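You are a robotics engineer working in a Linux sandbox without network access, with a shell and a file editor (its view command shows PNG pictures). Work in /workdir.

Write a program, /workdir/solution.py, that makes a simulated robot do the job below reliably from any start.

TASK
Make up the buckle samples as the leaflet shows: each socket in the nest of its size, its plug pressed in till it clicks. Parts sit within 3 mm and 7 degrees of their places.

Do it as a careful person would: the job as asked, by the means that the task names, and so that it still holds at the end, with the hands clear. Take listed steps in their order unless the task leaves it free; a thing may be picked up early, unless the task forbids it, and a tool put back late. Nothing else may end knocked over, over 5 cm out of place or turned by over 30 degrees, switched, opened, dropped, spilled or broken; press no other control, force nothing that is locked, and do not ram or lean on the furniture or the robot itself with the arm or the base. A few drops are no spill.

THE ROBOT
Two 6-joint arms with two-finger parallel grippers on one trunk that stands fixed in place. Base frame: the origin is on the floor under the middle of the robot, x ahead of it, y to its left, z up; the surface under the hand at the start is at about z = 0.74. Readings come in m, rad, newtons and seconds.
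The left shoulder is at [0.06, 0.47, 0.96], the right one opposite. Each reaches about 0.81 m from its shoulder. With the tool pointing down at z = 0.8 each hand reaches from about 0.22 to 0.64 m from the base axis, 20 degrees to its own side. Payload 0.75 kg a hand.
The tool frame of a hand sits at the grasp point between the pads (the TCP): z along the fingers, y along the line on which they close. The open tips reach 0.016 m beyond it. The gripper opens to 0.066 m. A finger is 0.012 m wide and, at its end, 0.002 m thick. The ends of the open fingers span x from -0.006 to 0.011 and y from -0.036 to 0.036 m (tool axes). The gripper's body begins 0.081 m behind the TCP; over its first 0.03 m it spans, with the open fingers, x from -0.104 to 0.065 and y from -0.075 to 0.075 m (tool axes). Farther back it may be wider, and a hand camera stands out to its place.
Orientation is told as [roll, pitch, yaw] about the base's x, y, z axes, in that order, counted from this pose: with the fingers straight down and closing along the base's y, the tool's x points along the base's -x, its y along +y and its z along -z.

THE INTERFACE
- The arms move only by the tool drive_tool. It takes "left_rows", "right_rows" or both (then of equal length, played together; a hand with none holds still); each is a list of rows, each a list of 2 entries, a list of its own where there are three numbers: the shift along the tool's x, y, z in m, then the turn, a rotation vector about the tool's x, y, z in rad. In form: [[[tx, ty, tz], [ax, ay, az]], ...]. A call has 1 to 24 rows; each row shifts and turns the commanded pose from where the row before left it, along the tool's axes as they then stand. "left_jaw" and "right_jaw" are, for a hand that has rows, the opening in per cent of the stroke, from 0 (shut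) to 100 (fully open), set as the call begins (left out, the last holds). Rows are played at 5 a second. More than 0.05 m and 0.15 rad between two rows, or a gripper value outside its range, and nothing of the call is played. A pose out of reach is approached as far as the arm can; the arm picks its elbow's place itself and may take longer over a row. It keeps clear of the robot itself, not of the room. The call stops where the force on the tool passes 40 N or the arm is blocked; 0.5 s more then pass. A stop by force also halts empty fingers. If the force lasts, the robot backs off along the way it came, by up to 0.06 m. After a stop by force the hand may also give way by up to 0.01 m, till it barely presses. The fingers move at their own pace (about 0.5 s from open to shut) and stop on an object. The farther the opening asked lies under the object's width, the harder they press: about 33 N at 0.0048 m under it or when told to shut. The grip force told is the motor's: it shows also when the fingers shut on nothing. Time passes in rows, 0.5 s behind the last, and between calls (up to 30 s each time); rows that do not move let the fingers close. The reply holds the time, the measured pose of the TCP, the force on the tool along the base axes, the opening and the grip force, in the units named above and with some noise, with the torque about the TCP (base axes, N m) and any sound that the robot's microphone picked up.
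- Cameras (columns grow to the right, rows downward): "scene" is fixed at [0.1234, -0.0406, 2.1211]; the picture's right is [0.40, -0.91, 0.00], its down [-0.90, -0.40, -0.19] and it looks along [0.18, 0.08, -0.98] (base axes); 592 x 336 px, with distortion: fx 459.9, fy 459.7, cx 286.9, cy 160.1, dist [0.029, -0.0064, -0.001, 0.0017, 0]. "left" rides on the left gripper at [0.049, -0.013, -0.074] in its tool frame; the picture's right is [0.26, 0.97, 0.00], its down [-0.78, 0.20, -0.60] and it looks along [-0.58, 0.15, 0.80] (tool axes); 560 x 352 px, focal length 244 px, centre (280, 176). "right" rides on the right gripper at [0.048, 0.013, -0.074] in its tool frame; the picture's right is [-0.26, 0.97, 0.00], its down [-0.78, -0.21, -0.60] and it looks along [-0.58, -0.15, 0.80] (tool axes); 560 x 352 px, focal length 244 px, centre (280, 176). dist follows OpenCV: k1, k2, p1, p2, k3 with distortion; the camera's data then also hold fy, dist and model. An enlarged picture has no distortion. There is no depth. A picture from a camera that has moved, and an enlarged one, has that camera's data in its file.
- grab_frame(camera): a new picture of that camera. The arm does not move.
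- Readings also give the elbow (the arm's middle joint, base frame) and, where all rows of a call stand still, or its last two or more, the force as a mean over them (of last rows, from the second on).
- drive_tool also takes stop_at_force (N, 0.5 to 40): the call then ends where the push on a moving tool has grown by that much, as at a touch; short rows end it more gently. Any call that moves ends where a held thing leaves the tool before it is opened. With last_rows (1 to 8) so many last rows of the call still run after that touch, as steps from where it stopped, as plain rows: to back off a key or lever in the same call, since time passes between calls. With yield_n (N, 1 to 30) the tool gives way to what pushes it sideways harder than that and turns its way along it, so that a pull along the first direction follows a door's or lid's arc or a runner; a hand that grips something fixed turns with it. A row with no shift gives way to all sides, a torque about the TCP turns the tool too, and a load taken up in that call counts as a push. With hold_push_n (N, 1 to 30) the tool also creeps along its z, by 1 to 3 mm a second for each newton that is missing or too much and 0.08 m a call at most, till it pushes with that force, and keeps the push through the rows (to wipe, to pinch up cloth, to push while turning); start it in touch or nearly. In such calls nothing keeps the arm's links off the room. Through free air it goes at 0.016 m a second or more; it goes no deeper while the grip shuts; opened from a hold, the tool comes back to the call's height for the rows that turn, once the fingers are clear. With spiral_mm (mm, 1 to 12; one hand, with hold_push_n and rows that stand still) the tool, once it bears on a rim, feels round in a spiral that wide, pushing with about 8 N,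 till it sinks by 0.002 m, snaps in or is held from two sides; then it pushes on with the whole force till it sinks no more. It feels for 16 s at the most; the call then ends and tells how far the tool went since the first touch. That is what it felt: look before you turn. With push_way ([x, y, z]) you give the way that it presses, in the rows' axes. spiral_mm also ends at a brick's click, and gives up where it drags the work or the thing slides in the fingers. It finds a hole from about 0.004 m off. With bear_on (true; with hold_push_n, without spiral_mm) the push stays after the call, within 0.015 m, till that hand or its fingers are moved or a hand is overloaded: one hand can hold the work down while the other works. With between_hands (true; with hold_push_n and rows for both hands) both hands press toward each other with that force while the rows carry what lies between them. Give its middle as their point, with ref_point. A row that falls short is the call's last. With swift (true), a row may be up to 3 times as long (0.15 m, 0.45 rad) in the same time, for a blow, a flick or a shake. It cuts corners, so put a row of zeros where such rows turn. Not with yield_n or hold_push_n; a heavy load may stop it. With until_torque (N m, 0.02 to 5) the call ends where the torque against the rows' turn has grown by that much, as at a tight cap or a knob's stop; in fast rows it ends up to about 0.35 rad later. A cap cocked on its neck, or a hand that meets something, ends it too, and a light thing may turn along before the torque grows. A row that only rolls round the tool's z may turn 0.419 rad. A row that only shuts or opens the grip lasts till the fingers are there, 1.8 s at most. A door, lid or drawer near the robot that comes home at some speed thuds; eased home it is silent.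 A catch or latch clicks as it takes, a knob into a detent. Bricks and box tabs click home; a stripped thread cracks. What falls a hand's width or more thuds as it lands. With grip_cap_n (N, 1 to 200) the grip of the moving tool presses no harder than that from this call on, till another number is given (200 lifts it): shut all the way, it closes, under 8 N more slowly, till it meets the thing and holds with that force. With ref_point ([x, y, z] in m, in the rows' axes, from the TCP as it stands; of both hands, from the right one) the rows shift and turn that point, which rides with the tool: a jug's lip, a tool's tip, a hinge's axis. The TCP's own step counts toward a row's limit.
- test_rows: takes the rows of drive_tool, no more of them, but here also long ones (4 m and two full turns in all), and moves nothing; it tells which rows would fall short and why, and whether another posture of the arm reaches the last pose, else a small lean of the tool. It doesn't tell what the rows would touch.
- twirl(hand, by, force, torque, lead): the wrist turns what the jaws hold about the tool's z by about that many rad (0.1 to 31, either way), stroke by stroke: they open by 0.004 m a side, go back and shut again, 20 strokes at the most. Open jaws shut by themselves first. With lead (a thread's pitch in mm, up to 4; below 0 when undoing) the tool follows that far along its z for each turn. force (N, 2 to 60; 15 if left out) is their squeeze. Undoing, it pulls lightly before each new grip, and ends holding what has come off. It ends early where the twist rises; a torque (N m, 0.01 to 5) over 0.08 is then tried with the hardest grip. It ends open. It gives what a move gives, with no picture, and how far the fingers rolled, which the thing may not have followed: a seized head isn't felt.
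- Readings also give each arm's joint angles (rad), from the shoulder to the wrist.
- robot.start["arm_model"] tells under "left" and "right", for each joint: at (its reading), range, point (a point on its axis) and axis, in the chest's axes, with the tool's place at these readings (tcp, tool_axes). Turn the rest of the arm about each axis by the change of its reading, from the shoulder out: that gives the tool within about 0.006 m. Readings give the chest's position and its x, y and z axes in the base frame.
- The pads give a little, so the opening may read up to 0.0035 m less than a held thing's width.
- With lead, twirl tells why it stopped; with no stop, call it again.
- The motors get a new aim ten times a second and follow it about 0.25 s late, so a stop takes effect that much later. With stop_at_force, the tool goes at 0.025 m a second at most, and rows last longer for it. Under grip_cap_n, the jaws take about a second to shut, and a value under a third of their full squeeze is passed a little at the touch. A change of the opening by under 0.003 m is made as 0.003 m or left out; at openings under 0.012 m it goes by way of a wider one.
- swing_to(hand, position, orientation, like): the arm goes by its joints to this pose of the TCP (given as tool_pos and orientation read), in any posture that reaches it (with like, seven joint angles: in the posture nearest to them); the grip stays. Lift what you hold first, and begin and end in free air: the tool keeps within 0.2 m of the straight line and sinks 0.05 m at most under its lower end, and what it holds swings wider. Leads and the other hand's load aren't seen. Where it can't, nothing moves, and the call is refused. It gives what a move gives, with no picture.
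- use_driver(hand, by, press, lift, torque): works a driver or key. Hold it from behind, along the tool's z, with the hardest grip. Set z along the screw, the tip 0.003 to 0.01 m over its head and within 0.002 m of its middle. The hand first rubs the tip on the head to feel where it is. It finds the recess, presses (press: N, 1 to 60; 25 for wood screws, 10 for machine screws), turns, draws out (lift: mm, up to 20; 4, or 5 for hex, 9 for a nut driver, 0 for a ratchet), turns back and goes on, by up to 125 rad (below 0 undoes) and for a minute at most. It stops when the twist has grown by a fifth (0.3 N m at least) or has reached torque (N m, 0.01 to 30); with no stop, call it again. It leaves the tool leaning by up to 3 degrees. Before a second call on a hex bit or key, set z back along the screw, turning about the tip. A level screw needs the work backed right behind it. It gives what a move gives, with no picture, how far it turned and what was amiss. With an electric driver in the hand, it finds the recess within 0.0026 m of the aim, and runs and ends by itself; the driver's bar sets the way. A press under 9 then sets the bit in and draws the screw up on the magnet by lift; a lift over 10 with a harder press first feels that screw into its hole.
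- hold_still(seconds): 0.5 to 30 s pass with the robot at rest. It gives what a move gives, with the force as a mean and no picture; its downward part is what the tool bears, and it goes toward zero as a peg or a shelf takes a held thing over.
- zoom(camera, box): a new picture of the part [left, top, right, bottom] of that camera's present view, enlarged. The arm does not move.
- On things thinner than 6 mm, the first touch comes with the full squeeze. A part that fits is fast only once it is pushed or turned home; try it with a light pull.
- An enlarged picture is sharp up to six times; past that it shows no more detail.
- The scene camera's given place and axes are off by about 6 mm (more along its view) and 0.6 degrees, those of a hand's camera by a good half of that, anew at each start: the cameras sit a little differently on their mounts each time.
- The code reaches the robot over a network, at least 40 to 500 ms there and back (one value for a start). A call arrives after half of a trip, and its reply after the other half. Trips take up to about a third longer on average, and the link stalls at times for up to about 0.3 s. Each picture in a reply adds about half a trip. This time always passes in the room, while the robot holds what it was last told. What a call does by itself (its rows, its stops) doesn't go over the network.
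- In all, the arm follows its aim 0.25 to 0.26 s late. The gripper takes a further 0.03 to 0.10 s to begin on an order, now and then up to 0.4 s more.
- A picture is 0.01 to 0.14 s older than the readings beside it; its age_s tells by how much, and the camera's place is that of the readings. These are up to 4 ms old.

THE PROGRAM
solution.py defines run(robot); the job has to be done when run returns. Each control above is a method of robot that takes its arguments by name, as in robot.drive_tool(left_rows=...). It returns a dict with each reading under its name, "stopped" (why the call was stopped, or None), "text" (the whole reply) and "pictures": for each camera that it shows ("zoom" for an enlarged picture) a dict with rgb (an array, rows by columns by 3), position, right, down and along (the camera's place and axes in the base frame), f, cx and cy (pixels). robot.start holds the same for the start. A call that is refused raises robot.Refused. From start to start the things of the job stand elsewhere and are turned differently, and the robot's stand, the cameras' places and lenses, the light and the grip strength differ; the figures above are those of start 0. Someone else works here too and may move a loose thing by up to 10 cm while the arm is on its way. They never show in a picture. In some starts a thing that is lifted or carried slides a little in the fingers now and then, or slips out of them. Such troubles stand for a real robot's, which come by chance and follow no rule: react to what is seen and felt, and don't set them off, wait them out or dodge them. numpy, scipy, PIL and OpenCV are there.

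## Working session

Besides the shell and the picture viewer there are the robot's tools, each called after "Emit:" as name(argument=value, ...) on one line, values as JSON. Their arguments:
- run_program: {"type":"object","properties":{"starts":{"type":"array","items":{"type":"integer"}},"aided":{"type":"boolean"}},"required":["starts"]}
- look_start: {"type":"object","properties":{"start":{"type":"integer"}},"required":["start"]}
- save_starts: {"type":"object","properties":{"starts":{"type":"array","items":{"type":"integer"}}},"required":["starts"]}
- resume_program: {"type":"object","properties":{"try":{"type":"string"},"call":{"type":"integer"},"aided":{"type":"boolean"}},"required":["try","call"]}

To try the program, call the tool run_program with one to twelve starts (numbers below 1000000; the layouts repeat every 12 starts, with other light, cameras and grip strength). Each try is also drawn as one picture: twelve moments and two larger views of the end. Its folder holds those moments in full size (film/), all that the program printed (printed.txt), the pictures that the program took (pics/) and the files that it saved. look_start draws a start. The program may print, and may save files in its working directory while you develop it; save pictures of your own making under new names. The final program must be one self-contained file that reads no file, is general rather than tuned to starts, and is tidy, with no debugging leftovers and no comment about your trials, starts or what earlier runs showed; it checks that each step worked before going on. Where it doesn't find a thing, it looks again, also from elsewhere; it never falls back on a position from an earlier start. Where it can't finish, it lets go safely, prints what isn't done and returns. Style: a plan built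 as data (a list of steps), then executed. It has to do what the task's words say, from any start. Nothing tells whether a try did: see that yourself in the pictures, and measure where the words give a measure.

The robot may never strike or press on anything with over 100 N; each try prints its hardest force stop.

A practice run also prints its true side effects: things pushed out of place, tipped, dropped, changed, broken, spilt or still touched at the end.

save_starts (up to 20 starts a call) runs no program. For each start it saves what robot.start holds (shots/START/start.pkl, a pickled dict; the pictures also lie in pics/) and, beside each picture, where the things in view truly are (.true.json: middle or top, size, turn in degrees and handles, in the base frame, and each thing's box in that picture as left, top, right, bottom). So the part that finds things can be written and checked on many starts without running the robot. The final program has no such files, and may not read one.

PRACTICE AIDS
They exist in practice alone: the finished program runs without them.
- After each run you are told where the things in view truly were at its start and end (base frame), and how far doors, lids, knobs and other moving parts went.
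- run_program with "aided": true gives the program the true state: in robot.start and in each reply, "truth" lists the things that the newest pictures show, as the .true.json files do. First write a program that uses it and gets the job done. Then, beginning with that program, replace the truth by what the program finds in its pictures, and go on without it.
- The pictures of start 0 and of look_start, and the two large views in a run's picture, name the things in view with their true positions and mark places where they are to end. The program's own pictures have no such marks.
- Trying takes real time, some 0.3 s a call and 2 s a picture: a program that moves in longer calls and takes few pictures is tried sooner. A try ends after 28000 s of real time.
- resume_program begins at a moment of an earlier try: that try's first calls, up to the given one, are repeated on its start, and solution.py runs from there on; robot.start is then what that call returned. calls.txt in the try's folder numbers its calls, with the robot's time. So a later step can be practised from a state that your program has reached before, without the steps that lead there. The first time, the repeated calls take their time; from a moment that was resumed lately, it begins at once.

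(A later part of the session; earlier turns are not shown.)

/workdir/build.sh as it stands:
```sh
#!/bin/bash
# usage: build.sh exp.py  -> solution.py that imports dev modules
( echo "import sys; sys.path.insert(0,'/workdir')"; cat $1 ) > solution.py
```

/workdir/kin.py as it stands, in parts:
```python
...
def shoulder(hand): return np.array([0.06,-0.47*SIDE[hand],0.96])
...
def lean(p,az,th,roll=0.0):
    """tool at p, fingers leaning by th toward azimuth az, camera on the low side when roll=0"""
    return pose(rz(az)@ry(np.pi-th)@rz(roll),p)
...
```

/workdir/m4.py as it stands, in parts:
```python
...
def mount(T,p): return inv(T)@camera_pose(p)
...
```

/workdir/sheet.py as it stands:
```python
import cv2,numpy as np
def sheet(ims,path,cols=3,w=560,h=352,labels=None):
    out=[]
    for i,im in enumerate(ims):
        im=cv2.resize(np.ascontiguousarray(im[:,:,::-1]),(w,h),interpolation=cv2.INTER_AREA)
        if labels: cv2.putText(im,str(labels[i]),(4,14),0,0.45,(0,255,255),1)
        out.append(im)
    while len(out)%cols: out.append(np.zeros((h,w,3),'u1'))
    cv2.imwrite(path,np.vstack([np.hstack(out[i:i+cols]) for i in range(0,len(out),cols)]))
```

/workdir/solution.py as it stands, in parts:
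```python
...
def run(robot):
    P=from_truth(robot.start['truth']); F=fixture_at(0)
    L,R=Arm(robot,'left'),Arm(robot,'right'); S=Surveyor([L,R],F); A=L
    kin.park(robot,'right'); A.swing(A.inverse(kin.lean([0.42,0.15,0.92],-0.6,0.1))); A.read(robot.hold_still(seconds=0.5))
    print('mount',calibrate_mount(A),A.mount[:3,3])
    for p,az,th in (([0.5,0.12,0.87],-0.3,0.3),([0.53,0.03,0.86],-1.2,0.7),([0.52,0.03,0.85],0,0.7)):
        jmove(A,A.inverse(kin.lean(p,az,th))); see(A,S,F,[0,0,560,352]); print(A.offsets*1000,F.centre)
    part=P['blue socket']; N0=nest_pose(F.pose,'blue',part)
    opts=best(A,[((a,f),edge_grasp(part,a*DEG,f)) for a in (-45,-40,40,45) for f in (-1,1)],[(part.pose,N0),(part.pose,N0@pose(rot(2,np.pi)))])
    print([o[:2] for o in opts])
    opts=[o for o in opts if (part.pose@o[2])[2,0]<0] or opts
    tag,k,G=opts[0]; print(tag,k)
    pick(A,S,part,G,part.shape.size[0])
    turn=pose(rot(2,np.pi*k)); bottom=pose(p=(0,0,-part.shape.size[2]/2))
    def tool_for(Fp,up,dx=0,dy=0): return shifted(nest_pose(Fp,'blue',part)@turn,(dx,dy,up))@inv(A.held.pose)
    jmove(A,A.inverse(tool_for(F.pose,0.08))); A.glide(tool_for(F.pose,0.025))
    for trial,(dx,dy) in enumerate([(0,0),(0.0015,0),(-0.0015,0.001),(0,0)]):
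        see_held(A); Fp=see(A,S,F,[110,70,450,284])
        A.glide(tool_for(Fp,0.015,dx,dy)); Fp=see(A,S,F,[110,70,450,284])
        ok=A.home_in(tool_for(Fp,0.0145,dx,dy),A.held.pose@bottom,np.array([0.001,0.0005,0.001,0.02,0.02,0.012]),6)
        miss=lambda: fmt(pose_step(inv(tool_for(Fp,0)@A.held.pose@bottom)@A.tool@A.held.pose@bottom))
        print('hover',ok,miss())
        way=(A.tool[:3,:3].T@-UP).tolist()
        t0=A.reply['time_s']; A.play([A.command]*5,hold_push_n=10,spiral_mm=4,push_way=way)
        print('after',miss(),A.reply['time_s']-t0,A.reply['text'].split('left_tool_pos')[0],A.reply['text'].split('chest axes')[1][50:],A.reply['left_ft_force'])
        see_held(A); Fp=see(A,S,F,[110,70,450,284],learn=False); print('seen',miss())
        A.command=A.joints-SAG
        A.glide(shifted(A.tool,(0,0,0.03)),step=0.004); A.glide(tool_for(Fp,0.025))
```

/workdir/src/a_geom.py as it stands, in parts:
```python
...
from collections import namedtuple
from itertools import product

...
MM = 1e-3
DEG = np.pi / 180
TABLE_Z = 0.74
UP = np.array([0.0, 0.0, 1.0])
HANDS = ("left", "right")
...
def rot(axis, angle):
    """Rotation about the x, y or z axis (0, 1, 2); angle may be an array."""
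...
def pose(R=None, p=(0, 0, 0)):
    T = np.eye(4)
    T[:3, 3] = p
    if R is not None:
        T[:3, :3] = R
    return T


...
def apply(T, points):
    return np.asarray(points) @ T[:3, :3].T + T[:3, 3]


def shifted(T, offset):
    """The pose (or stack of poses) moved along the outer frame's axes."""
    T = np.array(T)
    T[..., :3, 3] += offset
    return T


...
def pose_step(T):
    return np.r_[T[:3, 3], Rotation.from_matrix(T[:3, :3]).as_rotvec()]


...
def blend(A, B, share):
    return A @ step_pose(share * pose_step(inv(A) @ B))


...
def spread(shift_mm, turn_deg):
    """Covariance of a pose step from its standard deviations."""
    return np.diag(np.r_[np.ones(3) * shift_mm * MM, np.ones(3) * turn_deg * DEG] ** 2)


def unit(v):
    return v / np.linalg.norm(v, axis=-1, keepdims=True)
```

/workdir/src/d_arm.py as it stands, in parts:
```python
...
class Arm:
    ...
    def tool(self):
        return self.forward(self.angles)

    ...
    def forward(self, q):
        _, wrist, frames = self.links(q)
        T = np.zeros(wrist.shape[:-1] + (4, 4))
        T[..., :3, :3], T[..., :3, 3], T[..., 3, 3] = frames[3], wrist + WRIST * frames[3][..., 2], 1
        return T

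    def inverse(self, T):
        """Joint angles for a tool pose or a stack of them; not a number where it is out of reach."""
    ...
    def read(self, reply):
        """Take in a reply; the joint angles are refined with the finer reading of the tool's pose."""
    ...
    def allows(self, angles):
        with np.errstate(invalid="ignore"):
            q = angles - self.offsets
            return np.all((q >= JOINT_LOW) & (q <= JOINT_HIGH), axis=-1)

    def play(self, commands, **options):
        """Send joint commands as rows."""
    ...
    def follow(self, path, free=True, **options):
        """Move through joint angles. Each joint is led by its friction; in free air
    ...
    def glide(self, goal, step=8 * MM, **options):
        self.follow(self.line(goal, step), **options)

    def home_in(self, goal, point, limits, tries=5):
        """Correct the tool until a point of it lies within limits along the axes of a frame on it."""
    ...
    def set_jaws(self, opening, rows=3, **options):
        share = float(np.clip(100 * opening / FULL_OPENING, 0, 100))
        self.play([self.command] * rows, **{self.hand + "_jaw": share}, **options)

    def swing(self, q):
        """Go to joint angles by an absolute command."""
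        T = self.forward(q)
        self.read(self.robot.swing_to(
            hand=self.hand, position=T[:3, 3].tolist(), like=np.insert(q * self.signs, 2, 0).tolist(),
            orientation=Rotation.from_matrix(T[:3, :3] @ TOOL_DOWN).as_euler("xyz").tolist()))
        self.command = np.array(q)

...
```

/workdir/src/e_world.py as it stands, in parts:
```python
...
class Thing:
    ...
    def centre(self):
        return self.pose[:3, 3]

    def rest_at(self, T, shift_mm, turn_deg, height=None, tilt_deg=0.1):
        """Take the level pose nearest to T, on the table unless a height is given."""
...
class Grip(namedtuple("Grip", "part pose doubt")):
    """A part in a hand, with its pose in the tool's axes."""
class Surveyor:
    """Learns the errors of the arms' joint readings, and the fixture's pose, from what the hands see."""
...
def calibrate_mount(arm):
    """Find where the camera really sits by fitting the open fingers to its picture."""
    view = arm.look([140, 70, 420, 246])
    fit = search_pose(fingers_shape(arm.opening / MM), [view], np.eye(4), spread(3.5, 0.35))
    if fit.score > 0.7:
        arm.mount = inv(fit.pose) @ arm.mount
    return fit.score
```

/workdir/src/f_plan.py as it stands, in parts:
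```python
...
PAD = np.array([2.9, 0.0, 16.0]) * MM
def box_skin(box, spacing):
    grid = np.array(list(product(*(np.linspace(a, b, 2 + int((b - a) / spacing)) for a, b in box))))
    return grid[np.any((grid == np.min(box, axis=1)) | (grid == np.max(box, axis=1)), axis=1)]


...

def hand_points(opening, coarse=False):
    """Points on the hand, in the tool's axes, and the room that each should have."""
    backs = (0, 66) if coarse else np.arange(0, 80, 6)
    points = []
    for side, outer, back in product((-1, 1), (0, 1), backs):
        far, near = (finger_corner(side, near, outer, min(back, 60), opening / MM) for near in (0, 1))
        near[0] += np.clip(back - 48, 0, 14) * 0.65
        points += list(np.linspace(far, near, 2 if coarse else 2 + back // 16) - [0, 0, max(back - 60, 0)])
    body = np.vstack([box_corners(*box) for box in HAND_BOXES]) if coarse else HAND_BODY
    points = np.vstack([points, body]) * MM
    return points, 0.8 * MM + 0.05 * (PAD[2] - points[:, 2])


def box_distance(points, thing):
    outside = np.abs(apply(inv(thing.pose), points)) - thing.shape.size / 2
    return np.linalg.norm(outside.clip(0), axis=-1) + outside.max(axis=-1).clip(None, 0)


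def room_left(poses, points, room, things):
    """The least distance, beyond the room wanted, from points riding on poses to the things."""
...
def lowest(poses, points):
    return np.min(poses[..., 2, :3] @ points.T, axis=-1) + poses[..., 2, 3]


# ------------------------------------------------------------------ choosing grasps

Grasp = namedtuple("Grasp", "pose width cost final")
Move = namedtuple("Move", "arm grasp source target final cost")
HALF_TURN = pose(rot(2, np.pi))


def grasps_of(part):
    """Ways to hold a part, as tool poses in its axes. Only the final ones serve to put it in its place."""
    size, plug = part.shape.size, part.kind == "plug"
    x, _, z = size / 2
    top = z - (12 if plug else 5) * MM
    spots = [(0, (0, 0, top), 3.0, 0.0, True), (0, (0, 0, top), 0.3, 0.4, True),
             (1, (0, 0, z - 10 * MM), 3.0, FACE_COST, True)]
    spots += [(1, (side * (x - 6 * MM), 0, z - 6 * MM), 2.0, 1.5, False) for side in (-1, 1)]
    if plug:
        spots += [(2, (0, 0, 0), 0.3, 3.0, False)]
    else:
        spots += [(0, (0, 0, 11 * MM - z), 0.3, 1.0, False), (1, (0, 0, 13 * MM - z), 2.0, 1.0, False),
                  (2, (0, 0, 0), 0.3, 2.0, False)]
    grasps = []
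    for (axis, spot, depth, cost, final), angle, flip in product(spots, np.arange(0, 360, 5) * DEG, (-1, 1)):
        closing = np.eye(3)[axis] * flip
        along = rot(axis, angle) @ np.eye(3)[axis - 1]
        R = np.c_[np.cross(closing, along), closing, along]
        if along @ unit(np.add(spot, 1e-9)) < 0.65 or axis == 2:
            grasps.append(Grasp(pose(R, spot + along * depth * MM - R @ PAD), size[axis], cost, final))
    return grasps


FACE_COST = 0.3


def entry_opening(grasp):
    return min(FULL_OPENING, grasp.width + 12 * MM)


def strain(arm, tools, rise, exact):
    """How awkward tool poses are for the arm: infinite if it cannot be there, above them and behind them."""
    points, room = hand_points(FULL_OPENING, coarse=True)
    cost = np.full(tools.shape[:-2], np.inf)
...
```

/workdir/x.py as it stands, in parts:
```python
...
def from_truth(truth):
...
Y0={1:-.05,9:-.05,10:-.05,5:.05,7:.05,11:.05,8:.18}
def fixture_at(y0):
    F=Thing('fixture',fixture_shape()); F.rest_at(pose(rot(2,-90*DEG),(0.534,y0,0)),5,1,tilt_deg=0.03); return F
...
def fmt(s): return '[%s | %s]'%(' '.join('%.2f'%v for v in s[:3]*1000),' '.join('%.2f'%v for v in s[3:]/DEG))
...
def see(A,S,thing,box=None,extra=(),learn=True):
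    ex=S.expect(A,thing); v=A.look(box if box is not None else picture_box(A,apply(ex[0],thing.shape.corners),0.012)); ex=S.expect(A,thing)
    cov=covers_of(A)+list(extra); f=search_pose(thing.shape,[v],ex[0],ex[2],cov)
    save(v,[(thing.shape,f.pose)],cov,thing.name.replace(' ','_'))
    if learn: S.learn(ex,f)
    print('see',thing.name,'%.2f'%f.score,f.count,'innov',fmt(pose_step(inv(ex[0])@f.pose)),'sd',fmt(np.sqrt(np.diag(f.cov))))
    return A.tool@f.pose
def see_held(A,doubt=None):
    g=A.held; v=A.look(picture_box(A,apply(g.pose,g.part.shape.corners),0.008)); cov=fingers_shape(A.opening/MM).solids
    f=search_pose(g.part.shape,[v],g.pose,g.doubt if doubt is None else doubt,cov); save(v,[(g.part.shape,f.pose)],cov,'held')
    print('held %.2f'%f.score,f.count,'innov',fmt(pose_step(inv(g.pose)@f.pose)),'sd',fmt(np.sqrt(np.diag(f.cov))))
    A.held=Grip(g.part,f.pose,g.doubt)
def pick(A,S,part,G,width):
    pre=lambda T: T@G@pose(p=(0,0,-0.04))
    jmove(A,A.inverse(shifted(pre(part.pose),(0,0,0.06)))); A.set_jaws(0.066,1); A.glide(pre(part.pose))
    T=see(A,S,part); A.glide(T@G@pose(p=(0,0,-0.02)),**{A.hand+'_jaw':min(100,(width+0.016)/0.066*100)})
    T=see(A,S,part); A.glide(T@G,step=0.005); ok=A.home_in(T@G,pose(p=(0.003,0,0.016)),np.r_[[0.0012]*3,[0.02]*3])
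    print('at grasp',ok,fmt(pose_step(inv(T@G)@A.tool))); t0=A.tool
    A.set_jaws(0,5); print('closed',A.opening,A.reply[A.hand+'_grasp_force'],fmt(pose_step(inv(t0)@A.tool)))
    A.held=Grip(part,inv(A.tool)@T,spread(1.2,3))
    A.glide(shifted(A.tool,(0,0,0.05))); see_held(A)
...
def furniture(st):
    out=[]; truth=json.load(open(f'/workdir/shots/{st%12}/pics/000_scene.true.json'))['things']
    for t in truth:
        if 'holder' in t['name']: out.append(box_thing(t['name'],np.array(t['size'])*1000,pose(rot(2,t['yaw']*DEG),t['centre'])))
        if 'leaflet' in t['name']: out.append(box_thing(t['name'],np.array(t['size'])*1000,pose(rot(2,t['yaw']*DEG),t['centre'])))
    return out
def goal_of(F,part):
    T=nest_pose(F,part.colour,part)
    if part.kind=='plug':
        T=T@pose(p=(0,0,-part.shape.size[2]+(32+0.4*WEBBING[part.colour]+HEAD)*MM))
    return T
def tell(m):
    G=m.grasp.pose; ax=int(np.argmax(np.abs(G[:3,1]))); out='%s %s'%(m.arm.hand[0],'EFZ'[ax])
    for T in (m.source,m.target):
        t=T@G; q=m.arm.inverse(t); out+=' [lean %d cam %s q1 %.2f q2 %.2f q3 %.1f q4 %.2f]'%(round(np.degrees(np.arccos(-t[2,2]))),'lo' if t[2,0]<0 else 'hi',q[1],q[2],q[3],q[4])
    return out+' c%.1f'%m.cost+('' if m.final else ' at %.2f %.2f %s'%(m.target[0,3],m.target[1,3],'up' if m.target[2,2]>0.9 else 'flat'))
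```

```bash
cd /workdir; python3 - <<'E'
s=open('src/f_plan.py').read()
a=s.index('# ------------------------------------------------------------------ choosing grasps')
s=s[:a]+'''# ------------------------------------------------------------------ choosing grasps

Grasp = namedtuple("Grasp", "pose width cost final")
Pick = namedtuple("Pick", "arm grasp opening cost")
HALF_TURN = pose(rot(2, np.pi))
RISE = 0.045
FACE_COST, DETOUR_COST = 0.3, 2.0


def grasps_of(part):
    """Ways to hold a part, as tool poses in its axes. Only the final ones serve to put it in its place."""
    size, plug = part.shape.size, part.kind == "plug"
    x, y, z = size / 2
    spots = [(0, (0, 0, z - (12 if plug else 5) * MM), 0.0, True), (1, (0, 0, z - 10 * MM), FACE_COST, True),
             (1, (x - 6 * MM, 0, z - 6 * MM), 1.5, False), (1, (6 * MM - x, 0, z - 6 * MM), 1.5, False),
             (2, (0, 0, 0), 3.0, False)]
    if not plug:
        spots += [(0, (0, 0, 11 * MM - z), 1.0, False), (1, (0, 0, 13 * MM - z), 1.0, False)]
    grasps = []
    for (axis, spot, cost, final), angle, flip in product(spots, np.arange(0, 360, 5) * DEG, (-1, 1)):
        closing, along = np.eye(3)[axis] * flip, rot(axis, angle) @ np.eye(3)[axis - 1]
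        R = np.c_[np.cross(closing, along), closing, along]
        depth = 3 * MM
        if abs(along[1]) > 0.45:
            depth = min(depth, (y - 1.3 * MM - 4.9 * MM * abs(R[1, 0])) / abs(along[1]))
        if axis == 2 or along @ unit(np.array(spot)) < 0.88:
            grasps.append(Grasp(pose(R, spot + along * depth - R @ PAD), size[axis], cost, final and along[2] < 0.3))
    return grasps


def skewed(grasp, part, angle):
    """The grasp turned about the vertical, for parts that are hard to get at."""
    spot = apply(grasp.pose, PAD)
    turn = Rotation.from_rotvec(part.pose[2, :3] * angle).as_matrix()
    width = grasp.width / np.cos(angle) + 14 * MM * abs(np.tan(angle))
    return Grasp(pose(turn, spot - turn @ spot) @ grasp.pose, width, grasp.cost + 1.5 + 6 * abs(angle), False)


def strain(arm, tools, exact=False):
    """How awkward tool poses are for the arm: infinite if it cannot be there, above them and behind them."""
    points, room = hand_points(FULL_OPENING, coarse=True)
    cost = np.full(len(tools), np.inf)
    able = np.all(tools[:, 2, :3] @ points.T + tools[:, 2, 3:] - room > TABLE_Z, axis=1)
    tools = tools[able]
    q = arm.inverse(np.array([tools, shifted(tools, RISE * UP), tools @ pose(p=(0, 0, -0.04))]))
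    with np.errstate(invalid="ignore"):
        steady = np.all(np.abs(q - q[0]) < 1.2, axis=(0, 2))
        stretch = (30 * (0.7 - q[0, :, 2]).clip(0) ** 2 + 25 * (0.55 - q[:, :, 4].min(axis=0)).clip(0) ** 2
                   + 200 * (q[0, :, 1] - 1.12).clip(0) ** 2)
        load = (2 if exact else 1) * stretch + 0.1 * q[0, :, 3] ** 2 + 0.05 * q[0, :, 5] ** 2 + 1 + tools[:, 2, 2]
    cost[able] = np.where(arm.allows(q).all(axis=0) & steady, load, np.inf)
    return cost


def crowding(tool, opening, things):
    """Cost of the things around the hand at a pose, on its way in and on its way up."""
    poses = [tool @ pose(p=(0, 0, -back)) for back in (0, 0.02, 0.04)] + [shifted(tool, RISE * UP / 2)]
    left = room_left(np.array(poses), *hand_points(round(opening, 3)), things)
    return np.inf if left < 0 else 200 * max(0.0, 0.005 - left)


def entry(tool, width, things):
    """The best opening with which to reach in for a part, and its cost."""
    opening = min(FULL_OPENING, width + 12 * MM)
    cost = crowding(tool, opening, things) + 200 * (width + 12 * MM - opening)
    if cost > 1 and opening > width + 8 * MM:
        cost, opening = min((cost, opening), (crowding(tool, width + 6 * MM, things) + 1.2, width + 6 * MM))
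    return opening, cost if opening > width + 4 * MM else np.inf


def spare_places(part, things):
    """Poses on free bits of the table in which a part can wait for another grasp, with their costs."""
    spots = np.array(list(product(np.arange(0.26, 0.47, 0.04), np.arange(-0.28, 0.37, 0.04), [TABLE_Z + 0.005])))
    free = np.min([box_distance(spots, thing) for thing in things], axis=0)
    order = [k for k in np.argsort(np.hypot(spots[:, 0] - 0.34, spots[:, 1]) - 2 * free.clip(0, 0.09))
             if free[k] > np.linalg.norm(part.shape.size[::2]) / 2 + 0.012][:36]
    stances = [(rot(0, side * np.pi / 2), part.shape.size[1], 1.0) for side in (-1, 1)]
    if part.kind == "socket":
        stances.append((np.eye(3), part.shape.size[2], 0.0))
    places = [(pose(rot(2, yaw * DEG) @ R, (*spots[k, :2], TABLE_Z + height / 2)), cost + 20 * max(0, 0.09 - free[k]))
              for k in order for R, height, cost in stances for yaw in range(0, 360, 15)]
    return np.array([T for T, _ in places]), np.array([cost for _, cost in places])


class Planner:
    """Chooses how to take a part to its goal among the other things, by way of a spare place if need be."""

    def __init__(self, arms, part, goal, things):
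        self.arms, self.part, self.goal = arms, part, goal
        self.things = [thing for thing in things if thing is not part and thing.pose is not None]
        self.grasps = grasps_of(part)
        self.finals = [(arm, grasp, self.ending(arm, grasp.pose, grasp.width)[0] + grasp.cost)
                       for arm in arms for grasp in self.grasps if grasp.final]
        self.finals = [final for final in self.finals if np.isfinite(final[2])]
        self.places = None

    def ending(self, arm, hold, width):
        """Cost of bringing the part to its goal with the tool at a pose in the part's axes, and which way round."""
        goals = np.array([self.goal, self.goal @ HALF_TURN])
        costs = strain(arm, goals @ hold, exact=True)
        for k in np.flatnonzero(np.isfinite(costs)):
            costs[k] += crowding(goals[k] @ hold, min(FULL_OPENING, width + 6 * MM), self.things)
        return costs.min(), goals[np.argmin(costs)]

    def direct(self, T, limit=np.inf):
        """The best pick with which the part goes from a pose straight to its goal."""
        best = Pick(None, None, None, limit)
        for arm in self.arms:
            finals = [final for final in self.finals if final[0] is arm]
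            holds = np.array([grasp.pose for _, grasp, _ in finals]).reshape(-1, 4, 4)
            costs = strain(arm, T @ holds) + [cost for *_, cost in finals]
            for k in np.argsort(costs)[:40]:
                if costs[k] < best.cost:
                    opening, cost = entry(T @ holds[k], finals[k][1].width, self.things)
                    if costs[k] + cost < best.cost:
                        best = Pick(arm, finals[k][1], opening, costs[k] + cost)
        return best

    def parking(self, arm, hold, width, tries=40):
        """Cost of the best spare place for the part when held so, the way on from there included, and that place."""
        if self.places is None:
            self.places, extra = spare_places(self.part, self.things)
            onward = [strain(other, self.places @ grasp.pose) + cost for other, grasp, cost in self.finals]
            self.extra, self.onward = extra, np.min(onward + [np.full(len(extra), 12.0)], axis=0)
            self.checked = {}
        own = strain(arm, self.places @ hold) + self.extra
        best = np.inf, None
        for k in np.argsort(own + self.onward)[:tries]:
            if own[k] + self.onward[k] < best[0]:
                cost = own[k] + crowding(self.places[k] @ hold, min(FULL_OPENING, width + 10 * MM), self.things)
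                if cost + self.onward[k] < best[0]:
                    if k not in self.checked:
                        self.checked[k] = self.direct(self.places[k], 12.0).cost
                    best = min(best, (cost + self.checked[k], self.places[k]), key=lambda item: item[0])
        return best

    def fetch(self, limit=np.inf):
        """The best pick with which the part goes to a spare place."""
        grasps = self.grasps + [skewed(grasp, self.part, angle * DEG)
                                for grasp in self.grasps for angle in (-30, -20, -10, 10, 20, 30)]
        tools = self.part.pose @ np.array([grasp.pose for grasp in grasps])
        costs = np.array([strain(arm, tools) + [grasp.cost for grasp in grasps] for arm in self.arms])
        least = min([cost for *_, cost in self.finals] + [12.0])
        best, tried = Pick(None, None, None, limit), 0
        for a, k in zip(*np.unravel_index(np.argsort(costs, axis=None), costs.shape)):
            if costs[a, k] + least >= best.cost or tried > (25 if best.arm else 150):
                break
            opening, cost = entry(tools[k], grasps[k].width, self.things)
            if costs[a, k] + cost + least < best.cost:
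                if room_left(tools[k:k + 1], *hand_points(round(opening, 3)), [self.part]) > -1.5 * MM:
                    tried += 1
                    cost += costs[a, k] + self.parking(self.arms[a], grasps[k].pose, grasps[k].width, 20)[0]
                    if cost < best.cost:
                        best = Pick(self.arms[a], grasps[k], opening, cost)
        return best

    def pick(self):
        """The best pick of all; its arm is None if there is none."""
        direct = self.direct(self.part.pose)
        fetch = self.fetch(direct.cost - DETOUR_COST)
        if not fetch.arm:
            return direct
        return fetch._replace(grasp=fetch.grasp._replace(final=False), cost=fetch.cost + DETOUR_COST)
'''
s=s.replace("def hand_points(opening, coarse=False):","@lru_cache(maxsize=None)\ndef hand_points(opening, coarse=False):")
open('src/f_plan.py','w').write(s)
s=open('src/a_geom.py').read()
s=s.replace("from itertools import product","from functools import lru_cache\nfrom itertools import product")
open('src/a_geom.py','w').write(s)
s=open('x.py').read()
s=s[:s.index('def tell(m)')]+'''def pd(arm,t):
    q=arm.inverse(t); return '[%d %s %.2f %.2f %.1f %.2f]'%(round(np.degrees(np.arccos(np.clip(-t[2,2],-1,1)))),'lo' if t[2,0]<0 else 'hi',q[1],q[2],q[3],q[4])
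def tell(pl,p,T=None):
    if not p.arm: return 'NONE'
    T=pl.part.pose if T is None else T
    G=p.grasp.pose; ax=int(np.argmax(np.abs(G[:3,1]))); out='%s %s skew%d op+%d '%(p.arm.hand[0],'EFZ'[ax],round(np.degrees(np.arccos(min(1,abs(G[ax,1]))))),round((p.opening-p.grasp.width)*1000))+pd(p.arm,T@G)
    if p.grasp.final: return out+pd(p.arm,pl.ending(p.arm,G,p.grasp.width)[1]@G)+' c%.1f'%p.cost
    c,U=pl.parking(p.arm,G,p.grasp.width)
    return out+pd(p.arm,U@G)+' C%.1f at %.2f %.2f %s => '%(p.cost,U[0,3],U[1,3],'up' if U[2,2]>.9 else 'flat')+tell(pl,pl.direct(U),U)
'''
open('x.py','w').write(s)
E
cat > p1.py <<'E'
from x import *
import sys,types
for st in map(int,sys.argv[1:]):
    D=pickle.load(open(f'runs/005_start{st}/data.pkl','rb')); rb=types.SimpleNamespace(start=pickle.load(open(f'shots/{st}/start.pkl','rb')))
    P=from_truth(D['truth']); F=fixture_at(Y0.get(st,0)); fu=furniture(st); arms=[Arm(rb,h) for h in HANDS]
    things=list(P.values())+[F]+fu; t0=time.time(); start={n:p.pose for n,p in P.items()}
    for c,k in product(WEBBING,('socket','plug')):
        part=P[c+' '+k]; g=goal_of(F.pose,part); pl=Planner(arms,part,g,things); p=pl.pick()
        if p.cost>2: print(st,c,k,tell(pl,p))
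        if p.cost>7:
            now={n:q.pose for n,q in P.items()}
            for n,q in P.items(): q.pose=start[n]
            pl=Planner(arms,part,g,things); print('     early:',tell(pl,pl.pick()))
            for n,q in P.items(): q.pose=now[n]
        part.pose=g
    print(st,'time %.0f'%(time.time()-t0))
E
export OMP_NUM_THREADS=1; (python3 p1.py 0 1 2 3 4 5 > my/pa.txt &  python3 p1.py 6 7 8 9 10 11 > my/pb.txt; wait); cat my/pa.txt my/pb.txt | awk '/NONE|early|time/ || /C([6-9]|[1-9][0-9])\./ || / c([3-9]|[1-9][0-9])\./'
```

```text
0 white plug NONE
     early: NONE
0 time 4
1 red plug r Z skew0 op+12 [5 lo 1.02 0.92 -0.1 1.15][5 lo 1.04 0.88 -0.0 1.14] C7.0 at 0.26 0.08 flat => l E skew0 op+12 [35 hi 1.12 0.86 -0.1 1.76][55 lo 0.97 1.14 1.2 0.80] c0.9
1 time 4
2 green socket l F skew20 op+12 [35 hi 1.19 0.59 0.2 0.77][35 hi 0.78 1.42 0.5 1.36] C10.7 at 0.30 0.12 up => r F skew0 op+12 [30 lo 0.88 1.18 0.1 0.56][30 lo 1.07 0.77 0.5 1.05] c0.7
     early: l F skew0 op+12 [55 lo 1.15 0.84 1.1 0.59][55 lo 1.06 1.02 -0.6 1.79] C5.4 at 0.26 0.08 up => r E skew0 op+12 [25 lo 0.76 1.37 0.3 0.63][25 lo 1.06 0.75 -0.4 1.06] c0.3
2 time 4
3 white plug r Z skew10 op+12 [40 lo 1.19 0.74 -0.3 0.56][40 lo 0.92 1.30 -0.8 1.07] C12.2 at 0.38 -0.04 flat => l E skew0 op+12 [40 lo 1.04 1.05 -0.8 1.03][50 hi 0.74 1.59 1.4 0.61] c1.1
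     early: r Z skew10 op+12 [40 lo 1.19 0.74 -0.3 0.56][40 lo 0.80 1.57 1.0 0.87] C12.2 at 0.26 0.00 flat => l E skew0 op+12 [40 hi 1.05 1.04 0.6 1.40][50 lo 0.73 1.58 1.4 0.61] c1.0
3 red plug r Z skew0 op+12 [0 lo 0.57 1.84 -0.0 0.73][0 lo 0.59 1.80 0.0 0.75] C6.9 at 0.34 -0.16 flat => l E skew0 op+12 [35 lo 1.09 0.90 0.4 0.63][55 hi 0.85 1.41 1.4 0.72] c0.9
3 time 4
4 white plug r Z skew0 op+12 [10 lo 0.91 1.15 -0.2 0.97][10 lo 0.64 1.70 -0.1 0.63] C7.1 at 0.38 -0.12 flat => l E skew0 op+12 [30 lo 1.02 1.01 0.0 0.58][60 hi 0.78 1.65 1.7 0.72] c1.0
     early: r Z skew0 op+12 [10 lo 0.91 1.15 -0.2 0.97][10 lo 0.64 1.70 -0.1 0.63] C7.1 at 0.38 -0.12 flat => l E skew0 op+12 [30 lo 1.02 1.01 0.0 0.58][60 hi 0.78 1.65 1.7 0.72] c1.0
4 time 6
5 time 4
6 blue plug r E skew0 op+12 [45 lo 0.81 1.40 -0.0 0.15][45 lo 1.18 0.60 -0.8 1.01] c7.2
     early: r E skew0 op+12 [45 lo 0.81 1.40 -0.0 0.15][45 lo 1.18 0.60 -0.8 1.01] c7.2
6 time 4
7 white plug r Z skew20 op+11 [40 lo 1.19 0.74 0.5 0.60][40 lo 1.02 1.09 0.8 0.56] C12.6 at 0.26 0.16 flat => l E skew0 op+12 [40 hi 0.68 1.86 -0.7 1.07][50 lo 0.65 1.75 1.5 0.54] c1.1
     early: r Z skew20 op+11 [40 lo 1.19 0.74 0.5 0.60][40 lo 1.02 1.09 0.8 0.56] C12.6 at 0.26 0.16 flat => l E skew0 op+12 [40 hi 0.68 1.86 -0.7 1.07][50 lo 0.65 1.75 1.5 0.54] c1.1
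7 blue plug r E skew0 op+12 [50 lo 0.78 1.52 -1.5 0.37][40 hi 1.00 1.16 0.9 0.82] C6.5 at 0.26 0.12 flat => l E skew0 op+12 [40 hi 1.08 0.99 -0.0 1.78][50 lo 0.85 1.33 1.2 0.71] c0.9
7 time 4
8 white plug l Z skew0 op+12 [50 lo 0.60 2.26 -2.6 0.62][50 lo 1.12 0.99 1.1 0.94] C10.1 at 0.30 -0.12 flat => l E skew0 op+12 [30 lo 1.00 1.06 -0.5 0.76][60 hi 0.58 2.14 2.4 0.70] c1.3
     early: l Z skew0 op+12 [50 lo 0.60 2.26 -2.6 0.62][50 lo 1.12 0.99 1.1 0.94] C10.1 at 0.30 -0.12 flat => l E skew0 op+12 [30 lo 1.00 1.06 -0.5 0.76][60 hi 0.58 2.14 2.4 0.70] c1.3
8 blue plug r E skew0 op+12 [50 lo 1.18 0.70 -0.5 0.49][40 hi 0.96 1.24 -0.3 1.58] C6.5 at 0.30 -0.16 flat => l E skew0 op+12 [35 lo 1.02 1.04 -0.5 0.57][55 hi 0.64 1.86 1.8 0.59] c1.0
8 black plug r E skew0 op+6 [40 hi 1.01 0.96 -0.4 0.54][50 lo 1.01 1.22 1.2 0.85] C7.6 at 0.26 0.12 flat => l E skew0 op+6 [40 hi 1.09 0.96 -0.0 1.79][50 lo 0.85 1.29 1.1 0.73] c2.1
     early: l F skew0 op+12 [60 lo 1.21 0.73 -1.2 0.52][60 lo 0.95 1.19 -1.3 0.96] c3.5
8 time 7
9 time 4
10 time 4
11 blue plug r E skew0 op+12 [50 lo 0.98 1.09 -0.9 0.39][40 hi 0.96 1.24 -0.3 1.58] C6.0 at 0.30 -0.16 flat => l E skew0 op+12 [35 lo 1.02 1.04 -0.5 0.57][55 hi 0.86 1.38 1.4 0.73] c0.9
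11 green socket l E skew10 op+12 [35 hi 1.19 0.59 0.4 0.88][35 hi 0.83 1.30 -0.1 1.61] C7.8 at 0.30 0.16 up => l E skew0 op+12 [50 hi 1.03 1.06 -0.2 1.90][50 hi 1.05 0.96 1.0 0.84] c1.2
     early: l E skew0 op+12 [50 lo 1.18 0.73 0.9 0.80][50 lo 1.05 0.95 1.0 0.84] c1.7
11 time 5
```

```bash
cd /workdir; python3 - <<'E'
s=open('src/f_plan.py').read()
s=s.replace('''    if not plug:
        spots +=''','''    if plug:
        spots += [(2, (side * (x - 5 * MM) / 2, 0, 0), 3.3, False) for side in (-1, 1)]
    else:
        spots +=''')
open('src/f_plan.py','w').write(s)
E
cat > src/g_travel.py <<'E'


# ------------------------------------------------------------------ getting about

SAFE_Z = 0.836


def outline_of(arm, coarse):
    """Points on the hand and on what it holds, with the room that each should have."""
    points, room = hand_points(round(arm.opening, 3), coarse)
    if arm.held:
        skin = apply(arm.held.pose, box_skin(np.outer(arm.held.part.shape.size / MM, (-0.5, 0.5)), 15) * MM)
        points, room = np.vstack([points, skin]), np.r_[room, np.full(len(skin), MM)]
    return points, room


def raised(arm, T):
    """A pose above T, drawn in towards the shoulder as far as need be, with the hand over all loose things."""
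    rise = max(0.0, SAFE_Z - lowest(T, outline_of(arm, True)[0]))
    inward = unit((arm.shoulder - T[:3, 3]) * [1, 1, 0])
    for share in (0, 0.15, 0.3, 0.6, 1.0):
        above = shifted(T, rise * (UP + share * inward))
        if arm.inverse(above)[2] > min(0.55, arm.inverse(T)[2]) - 1e-6:
            break
    return above


def arch(arm, start, end):
    """Joint angles from one posture to another, lifted wherever the hand would dip."""
    points = outline_of(arm, True)[0]
    count = int(max(np.abs(end - start).max() / 0.11, gap(arm.forward(start), arm.forward(end))[0] / 0.03,
                    np.abs(end - start)[[0, 3, 5]].sum() / 0.13, np.abs(end - start)[[1, 2, 4]].sum() / 0.13)) + 2
    path = start + np.outer(np.arange(1, count + 1) / count, end - start)
    for _ in range(3):
        poses = arm.forward(path)
        reach = np.linalg.norm(poses[:, :2, 3] - arm.shoulder[:2], axis=1)
        path[:-1, 1] -= ((SAFE_Z - lowest(poses, points)).clip(0) / reach.clip(0.25))[:-1]
    return path


def home_angles(arm):
    return np.array([arm.side * 1.57, -0.5, 2.0, 0, 1.64, 0])


def travel(arm, end, things):
    """Go over the top of everything to a posture that lies high enough itself."""
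    if lowest(arm.tool, outline_of(arm, True)[0]) < SAFE_Z - 0.008:
        arm.glide(raised(arm, arm.tool), step=0.015)
    start = arm.angles
    middle = np.array([(start[0] + end[0]) / 2, 0.2, 1.7, (start[3] + end[3]) / 2, 1.2, (start[5] + end[5]) / 2])
    paths = [arch(arm, start, end), np.vstack([arch(arm, start, middle), arch(arm, middle, end)])]
    tall = [thing for thing in things if thing.pose is not None and thing.kind == "leaflet"]
    points, room = outline_of(arm, False)
    arm.follow(max(paths, key=lambda path: min(0.01, room_left(arm.forward(path), points, room, tall))))


def sees(arm, tools, point):
    """Whether the hand's camera has a point well inside its picture."""
    local = (inv(tools @ arm.mount) @ np.append(point, 1))[..., :3]
    return np.all(np.abs(local[..., :2]) * arm.focus < (HAND_PICTURE / 2 - 45) * local[..., 2:], axis=-1)


def lookout(arm, tool, point, things):
    """A high pose from which the camera sees a point and the hand can come down to a tool pose."""
    points, room = outline_of(arm, False)
    upright = np.cross(tool[:3, 2], -UP)
    found = []
    for share, back in product((0, 0.2, 0.4, 0.6, 0.8), (0.0, 0.02, 0.04, 0.06, 0.09, 0.12)):
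        turn = Rotation.from_rotvec(share * upright).as_matrix()
        T = pose(turn, point - turn @ point) @ tool @ pose(p=(0, 0, -back))
        T = shifted(T, UP * max(0.0, SAFE_Z - lowest(T, points)))
        way = np.array([blend(T, tool, k / 5) for k in range(6)])
        q = arm.inverse(way)
        if np.all(arm.allows(q)) and np.abs(np.diff(q, axis=0)).max() < 0.5:
            distance, angle = gap(T, tool)
            found.append((distance + 0.1 * angle + (not sees(arm, T, point)) + 0.3 * max(0, 0.4 - q[:, 4].min())
                          + 0.3 * max(0, 0.55 - q[0, 2]), way))
    found.sort(key=lambda item: item[0])
    clear = (way[0] for _, way in found if room_left(way[:-1], points, room, things) > 0)
    return next(clear, raised(arm, tool))
E
cat > x2.py <<'E'
from x import *
def setup(robot,st,hands=HANDS):
    P=from_truth(robot.start['truth']); F=fixture_at(Y0.get(st%12,0)); fu=furniture(st)
    arms=[Arm(robot,h) for h in HANDS]; S=Surveyor(arms,F)
    for A in arms: A.swing(home_angles(A))
    things=list(P.values())+[F]+fu
    for A in arms:
        if A.hand not in hands: continue
        s=-A.side; y0=F.centre[1]; first=True
        for p,az,th in (([0.47,0.13*s+y0,0.87],-0.3*s,0.3),([0.53,0.07*s+y0,0.86],-1.2*s,0.7),([0.52,0.07*s+y0,0.86],0,0.7)):
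            q=A.inverse(kin.lean(p,az,th))
            if not A.allows(q): continue
            travel(A,q,things)
            if first: print('mount',calibrate_mount(A),A.mount[:3,3]); first=False
            see(A,S,F,[0,0,560,352])
        print(A.offsets*1000,F.centre); travel(A,home_angles(A),things)
    return P,F,arms,S,things
def take(A,S,part,p,things):
    G=p.grasp.pose; others=[t for t in things if t is not part]
    pre=lambda T,b: T@G@pose(p=(0,0,-b))
    if A.opening<0.064: A.set_jaws(0.066)
    travel(A,A.inverse(lookout(A,pre(part.pose,0.04),part.centre,things)),things)
    T=see(A,S,part); part.rest_at(T,1,1,height=part.centre[2],tilt_deg=1 if part.centre[2]>0.77 else 0.1)
    A.glide(pre(T,0.04),step=0.012,**{A.hand+'_jaw':min(100,p.opening/0.066*100)})
    A.glide(pre(T,0.022)); T=see(A,S,part)
    A.glide(pre(T,0.012),step=0.005); A.home_in(pre(T,0.012),pose(p=PAD),np.r_[[0.0012]*3,[0.02]*3],3)
    A.glide(T@G,step=0.004); ok=A.home_in(T@G,pose(p=PAD),np.r_[[0.0012]*3,[0.02]*3],3)
    print('at grasp',ok,fmt(pose_step(inv(T@G@pose(p=PAD))@A.tool@pose(p=PAD)))); t0=A.tool
    A.set_jaws(0,5); print('closed',A.opening,A.reply[A.hand+'_grasp_force'],fmt(pose_step(inv(t0)@A.tool)))
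    A.held=Grip(part,inv(A.tool)@T,spread(1.2,3))
    A.glide(shifted(A.tool,RISE*UP)); see_held(A)
def extra_text(r): 
    t=r['text']; return (t.split('time_s')[0]+' / '+t.split('chest axes')[1][55:]).replace('\n',' ')
E
cat > e8.py <<'E'
from x2 import *
def run(robot):
    P,F,arms,S,things=setup(robot,0,['left'])
    for name,force in (('white socket',None),('red socket',None)):
        part=P[name]; pl=Planner(arms[:1],part,goal_of(F.pose,part),things); p=pl.pick(); print(name,tell(pl,p)); A=p.arm
        take(A,S,part,p,things)
        goal=pl.ending(A,inv(A.held.pose),p.grasp.width)[1]; rel=inv(F.pose)@goal; bottom=pose(p=(0,0,-part.shape.size[2]/2))
        def tool_for(Fp,up,dx=0,dy=0): return shifted(Fp@rel,(dx,dy,up))@inv(A.held.pose)
        travel(A,A.inverse(raised(A,tool_for(F.pose,0.03))),things); A.glide(tool_for(F.pose,0.025),step=0.012)
        for trial,(dx,dy) in enumerate([(0,0),(0.0015,0),(-0.0015,0.001),(0,0)]):
            see_held(A); Fp=see(A,S,F,[110,70,450,284])
            A.glide(tool_for(Fp,0.015,dx,dy)); Fp=see(A,S,F,[110,70,450,284])
            ok=A.home_in(tool_for(Fp,0.0145,dx,dy),A.held.pose@bottom,np.array([0.001,0.0005,0.001,0.02,0.02,0.012]),6)
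            miss=lambda: fmt(pose_step(inv(tool_for(Fp,0)@A.held.pose@bottom)@A.tool@A.held.pose@bottom))
            print('hover',ok,miss())
            way=(A.tool[:3,:3].T@-UP).tolist()
            t0=A.reply['time_s']; A.play([A.command]*5,hold_push_n=10,spiral_mm=4,push_way=way)
            print('after',miss(),A.reply['time_s']-t0,extra_text(A.reply),A.reply['left_ft_force'])
            see_held(A); Fp=see(A,S,F,[110,70,450,284],learn=False); print('seen',miss())
            A.command=A.joints-SAG
            if trial<3: A.glide(shifted(A.tool,(0,0,0.025)),step=0.004); A.glide(tool_for(Fp,0.025))
        A.set_jaws(p.grasp.width+0.007); A.held=None; A.glide(A.tool@pose(p=(0,0,-0.04))); part.pose=goal; part.doubt=spread(0.5,2)
        T=see(A,S,part,learn=False); Fp=see(A,S,F,[110,70,450,284],learn=False); print('in nest',fmt(pose_step(inv(Fp@rel)@T)))
E
./build.sh e8.py; python3 p1.py 0
```

```text
0 white plug NONE
     early: NONE
0 red plug r E skew0 op+12 [0 hi 0.59 1.79 -0.0 0.76][0 hi 1.06 0.83 -0.0 1.25] C4.0 at 0.26 0.08 flat => l E skew0 op+12 [40 hi 1.09 0.95 0.3 1.71][50 lo 0.83 1.36 1.2 0.69] c0.9
0 black socket r E skew0 op+6 [35 lo 1.10 0.74 0.4 0.80][35 lo 0.78 1.35 -0.7 0.67] c2.3
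0 time 5
```

Emit:
run_program(starts=[0], aided=true)

```text
start 0: the program crashed; ended at 91 s after 48 calls; force stops 0; side effects: bk socket20 is still touched; picture: runs/017_start0/film.png
truly, at the start (base frame, m): white buckle socket middle [0.469, 0.38, 0.76], turned -75.0 degrees; red buckle socket middle [0.351, -0.051, 0.761], turned 15.0 degrees; blue buckle socket middle [0.432, 0.101, 0.762], turned 35.0 degrees; green buckle socket middle [0.416, -0.035, 0.764], turned -74.0 degrees; black buckle socket middle [0.622, -0.068, 0.766], turned 150.0 degrees; white buckle plug middle [0.587, 0.053, 0.745], turned 9.0 degrees; red buckle plug middle [0.294, -0.113, 0.746], turned 38.0 degrees; blue buckle plug middle [0.498, -0.265, 0.778], turned -113.0 degrees; green buckle plug middle [0.366, -0.208, 0.777], turned -113.0 degrees; black buckle plug middle [0.454, -0.246, 0.774], turned -113.0 degrees; plug holder middle [0.41, -0.227, 0.758], turned -113.0 degrees; socket holder middle [0.551, 0.245, 0.748], turned -90.0 degrees
truly, at the end (base frame, m): white buckle socket middle [0.543, 0.13, 0.77], turned -90.0 degrees; red buckle socket middle [0.351, -0.051, 0.761], turned 15.0 degrees; blue buckle socket middle [0.432, 0.101, 0.762], turned 35.0 degrees; green buckle socket middle [0.416, -0.035, 0.764], turned -74.0 degrees; black buckle socket middle [0.622, -0.068, 0.766], turned 150.0 degrees; white buckle plug middle [0.587, 0.053, 0.745], turned 9.0 degrees; red buckle plug middle [0.294, -0.113, 0.746], turned 38.0 degrees; blue buckle plug middle [0.498, -0.265, 0.778], turned -113.0 degrees; green buckle plug middle [0.366, -0.208, 0.777], turned -113.0 degrees; black buckle plug middle [0.454, -0.246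, 0.774], turned -113.0 degrees; socket holder middle [0.551, 0.245, 0.748], turned -90.0 degrees; buckle leaflet middle [0.817, -0.031, 0.873], turned -88.0 degrees; red webbing roll middle [0.856, 0.34, 0.752], turned 90.0 degrees; plug holder middle [0.41, -0.227, 0.758], turned -113.0 degrees
 0.17 -2.89 | -0.11 0.42 0.45] sd [0.49 0.18 0.37 | 0.31 0.16 0.09]
see fixture 0.90 180 innov [2.40 -0.44 1.38 | 0.14 -0.39 -0.20] sd [0.33 0.71 0.69 | 0.24 0.22 0.24]
[  8.84    3.24   -6.951 -29.233   5.2     0.995] [ 0.534 -0.003  0.751]
white socket l E skew0 op+12 [5 lo 0.48 1.87 0.1 0.71][5 lo 1.02 0.79 0.1 1.27] c0.0
see white socket 0.75 318 innov [2.50 2.04 1.57 | 0.53 0.06 -0.04] sd [0.04 0.12 0.33 | 0.10 0.15 0.19]
see white socket 0.73 325 innov [-0.06 -0.33 -0.33 | 0.31 0.16 0.03] sd [0.05 0.12 0.25 | 0.11 0.15 0.21]
at grasp True [0.88 -0.38 -0.14 | 0.02 -0.09 0.23]
closed 0.0293 32.7 [-0.25 0.19 0.13 | -0.17 0.14 0.10]
held 0.62 276 innov [0.09 0.19 -0.25 | -0.14 0.07 -0.02] sd [0.06 0.15 0.25 | 0.16 0.19 0.28]
held 0.63 276 innov [-0.14 0.38 -0.41 | 0.27 0.26 -0.14] sd [0.06 0.14 0.25 | 0.18 0.19 0.27]
see fixture 0.91 92 innov [-1.63 -0.34 -2.12 | -0.17 0.27 0.05] sd [0.14 0.41 0.64 | 0.28 0.25 0.18]
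see fixture 0.86 88 innov [-0.37 -0.00 -0.77 | -0.06 0.12 0.07] sd [0.11 0.35 0.54 | 0.28 0.25 0.17]
hover True [-0.67 -0.13 13.95 | -0.09 0.12 -0.08]
after [4.53 7.11 10.50 | 2.42 -1.33 1.01] 18.4  / 1.0]] [-11.7, 9.5, 13.4]
held 0.67 277 innov [-0.28 -0.40 0.81 | -1.56 0.86 -0.01] sd [0.06 0.16 0.25 | 0.16 0.18 0.24]
see fixture 0.86 90 innov [-0.03 0.07 -0.34 | -0.02 0.10 -0.04] sd [0.13 0.41 0.61 | 0.28 0.24 0.18]
seen [3.78 5.88 11.15 | 0.84 -0.51 1.08]
held 0.67 277 innov [0.02 -0.10 0.17 | 0.08 -0.06 -0.03] sd [0.06 0.15 0.25 | 0.15 0.18 0.25]
see fixture 0.86 94 innov [0.21 -0.19 0.01 | -0.04 0.02 -0.04] sd [0.11 0.33 0.51 | 0.28 0.25 0.17]
see fixture 0.86 96 innov [-0.09 -0.06 -0.14 | -0.05 0.04 0.03] sd [0.11 0.32 0.49 | 0.28 0.23 0.16]
hover False [-1.82 -0.41 13.35 | -0.21 0.21 -0.13]
Traceback (most recent call last):
  File "solution.py", line 18, in run
    t0=A.reply['time_s']; A.play([A.command]*5,hold_push_n=10,spiral_mm=4,push_way=way)
                          ~~~~~~^^^^^^^^^^^^^^^^^^^^^^^^^^^^^^^^^^^^^^^^^^^^^^^^^^^^^^^
  File "/workdir/src/d_arm.py", line 102, in play
    raise Setback(f"the {self.hand} arm was stopped: {self.reply['stopped']}")
dev.Setback: the left arm was stopped: stopped in row 5 (left hand): it sank and bears again, or is held from two sides; the commanded pose is now the measured one
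```

```bash
cd /workdir; cat runs/017_start0/printed.txt | cut -c1-400 | grep -v '^see fix' | head -60
```

```text
mount 0.9495300942615148 [ 0.051 -0.015 -0.07 ]
[  8.84    3.24   -6.951 -29.233   5.2     0.995] [ 0.534 -0.003  0.751]
white socket l E skew0 op+12 [5 lo 0.48 1.87 0.1 0.71][5 lo 1.02 0.79 0.1 1.27] c0.0
see white socket 0.75 318 innov [2.50 2.04 1.57 | 0.53 0.06 -0.04] sd [0.04 0.12 0.33 | 0.10 0.15 0.19]
see white socket 0.73 325 innov [-0.06 -0.33 -0.33 | 0.31 0.16 0.03] sd [0.05 0.12 0.25 | 0.11 0.15 0.21]
at grasp True [0.88 -0.38 -0.14 | 0.02 -0.09 0.23]
closed 0.0293 32.7 [-0.25 0.19 0.13 | -0.17 0.14 0.10]
held 0.62 276 innov [0.09 0.19 -0.25 | -0.14 0.07 -0.02] sd [0.06 0.15 0.25 | 0.16 0.19 0.28]
held 0.63 276 innov [-0.14 0.38 -0.41 | 0.27 0.26 -0.14] sd [0.06 0.14 0.25 | 0.18 0.19 0.27]
hover True [-0.67 -0.13 13.95 | -0.09 0.12 -0.08]
after [4.53 7.11 10.50 | 2.42 -1.33 1.01] 18.4  / 1.0]] [-11.7, 9.5, 13.4]
held 0.67 277 innov [-0.28 -0.40 0.81 | -1.56 0.86 -0.01] sd [0.06 0.16 0.25 | 0.16 0.18 0.24]
seen [3.78 5.88 11.15 | 0.84 -0.51 1.08]
held 0.67 277 innov [0.02 -0.10 0.17 | 0.08 -0.06 -0.03] sd [0.06 0.15 0.25 | 0.15 0.18 0.25]
hover False [-1.82 -0.41 13.35 | -0.21 0.21 -0.13]
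Traceback (most recent call last):
  File "solution.py", line 18, in run
    t0=A.reply['time_s']; A.play([A.command]*5,hold_push_n=10,spiral_mm=4,push_way=way)
                          ~~~~~~^^^^^^^^^^^^^^^^^^^^^^^^^^^^^^^^^^^^^^^^^^^^^^^^^^^^^^^
  File "/workdir/src/d_arm.py", line 102, in play
    raise Setback(f"the {self.hand} arm was stopped: {self.reply['stopped']}")
dev.Setback: the left arm was stopped: stopped in row 5 (left hand): it sank and bears again, or is held from two sides; the commanded pose is now the measured one
```

```bash
cd /workdir; cat > sh.py <<'E'
import sys,glob,cv2
from sheet import sheet
d=glob.glob('runs/'+sys.argv[1]+'*')[0]; fs=[glob.glob(d+'/v%03d_*.png'%int(k))[0] for k in sys.argv[3:]]
sheet([cv2.imread(f)[:,:,::-1] for f in fs],'my/a.png',cols=int(sys.argv[2]),labels=[f.split('/')[-1][:-4] for f in fs])
E
ls runs/017_start0/*.png | xargs -n1 basename | tr '\n' ' '; python3 sh.py 017 3 3 4 6 8 9 10
```

```text
film.png v001_fixture.png v002_fixture.png v003_fixture.png v004_white_socket.png v005_white_socket.png v006_held.png v007_held.png v008_fixture.png v009_fixture.png v010_held.png v011_fixture.png v012_held.png v013_fixture.png v014_fixture.png 
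```

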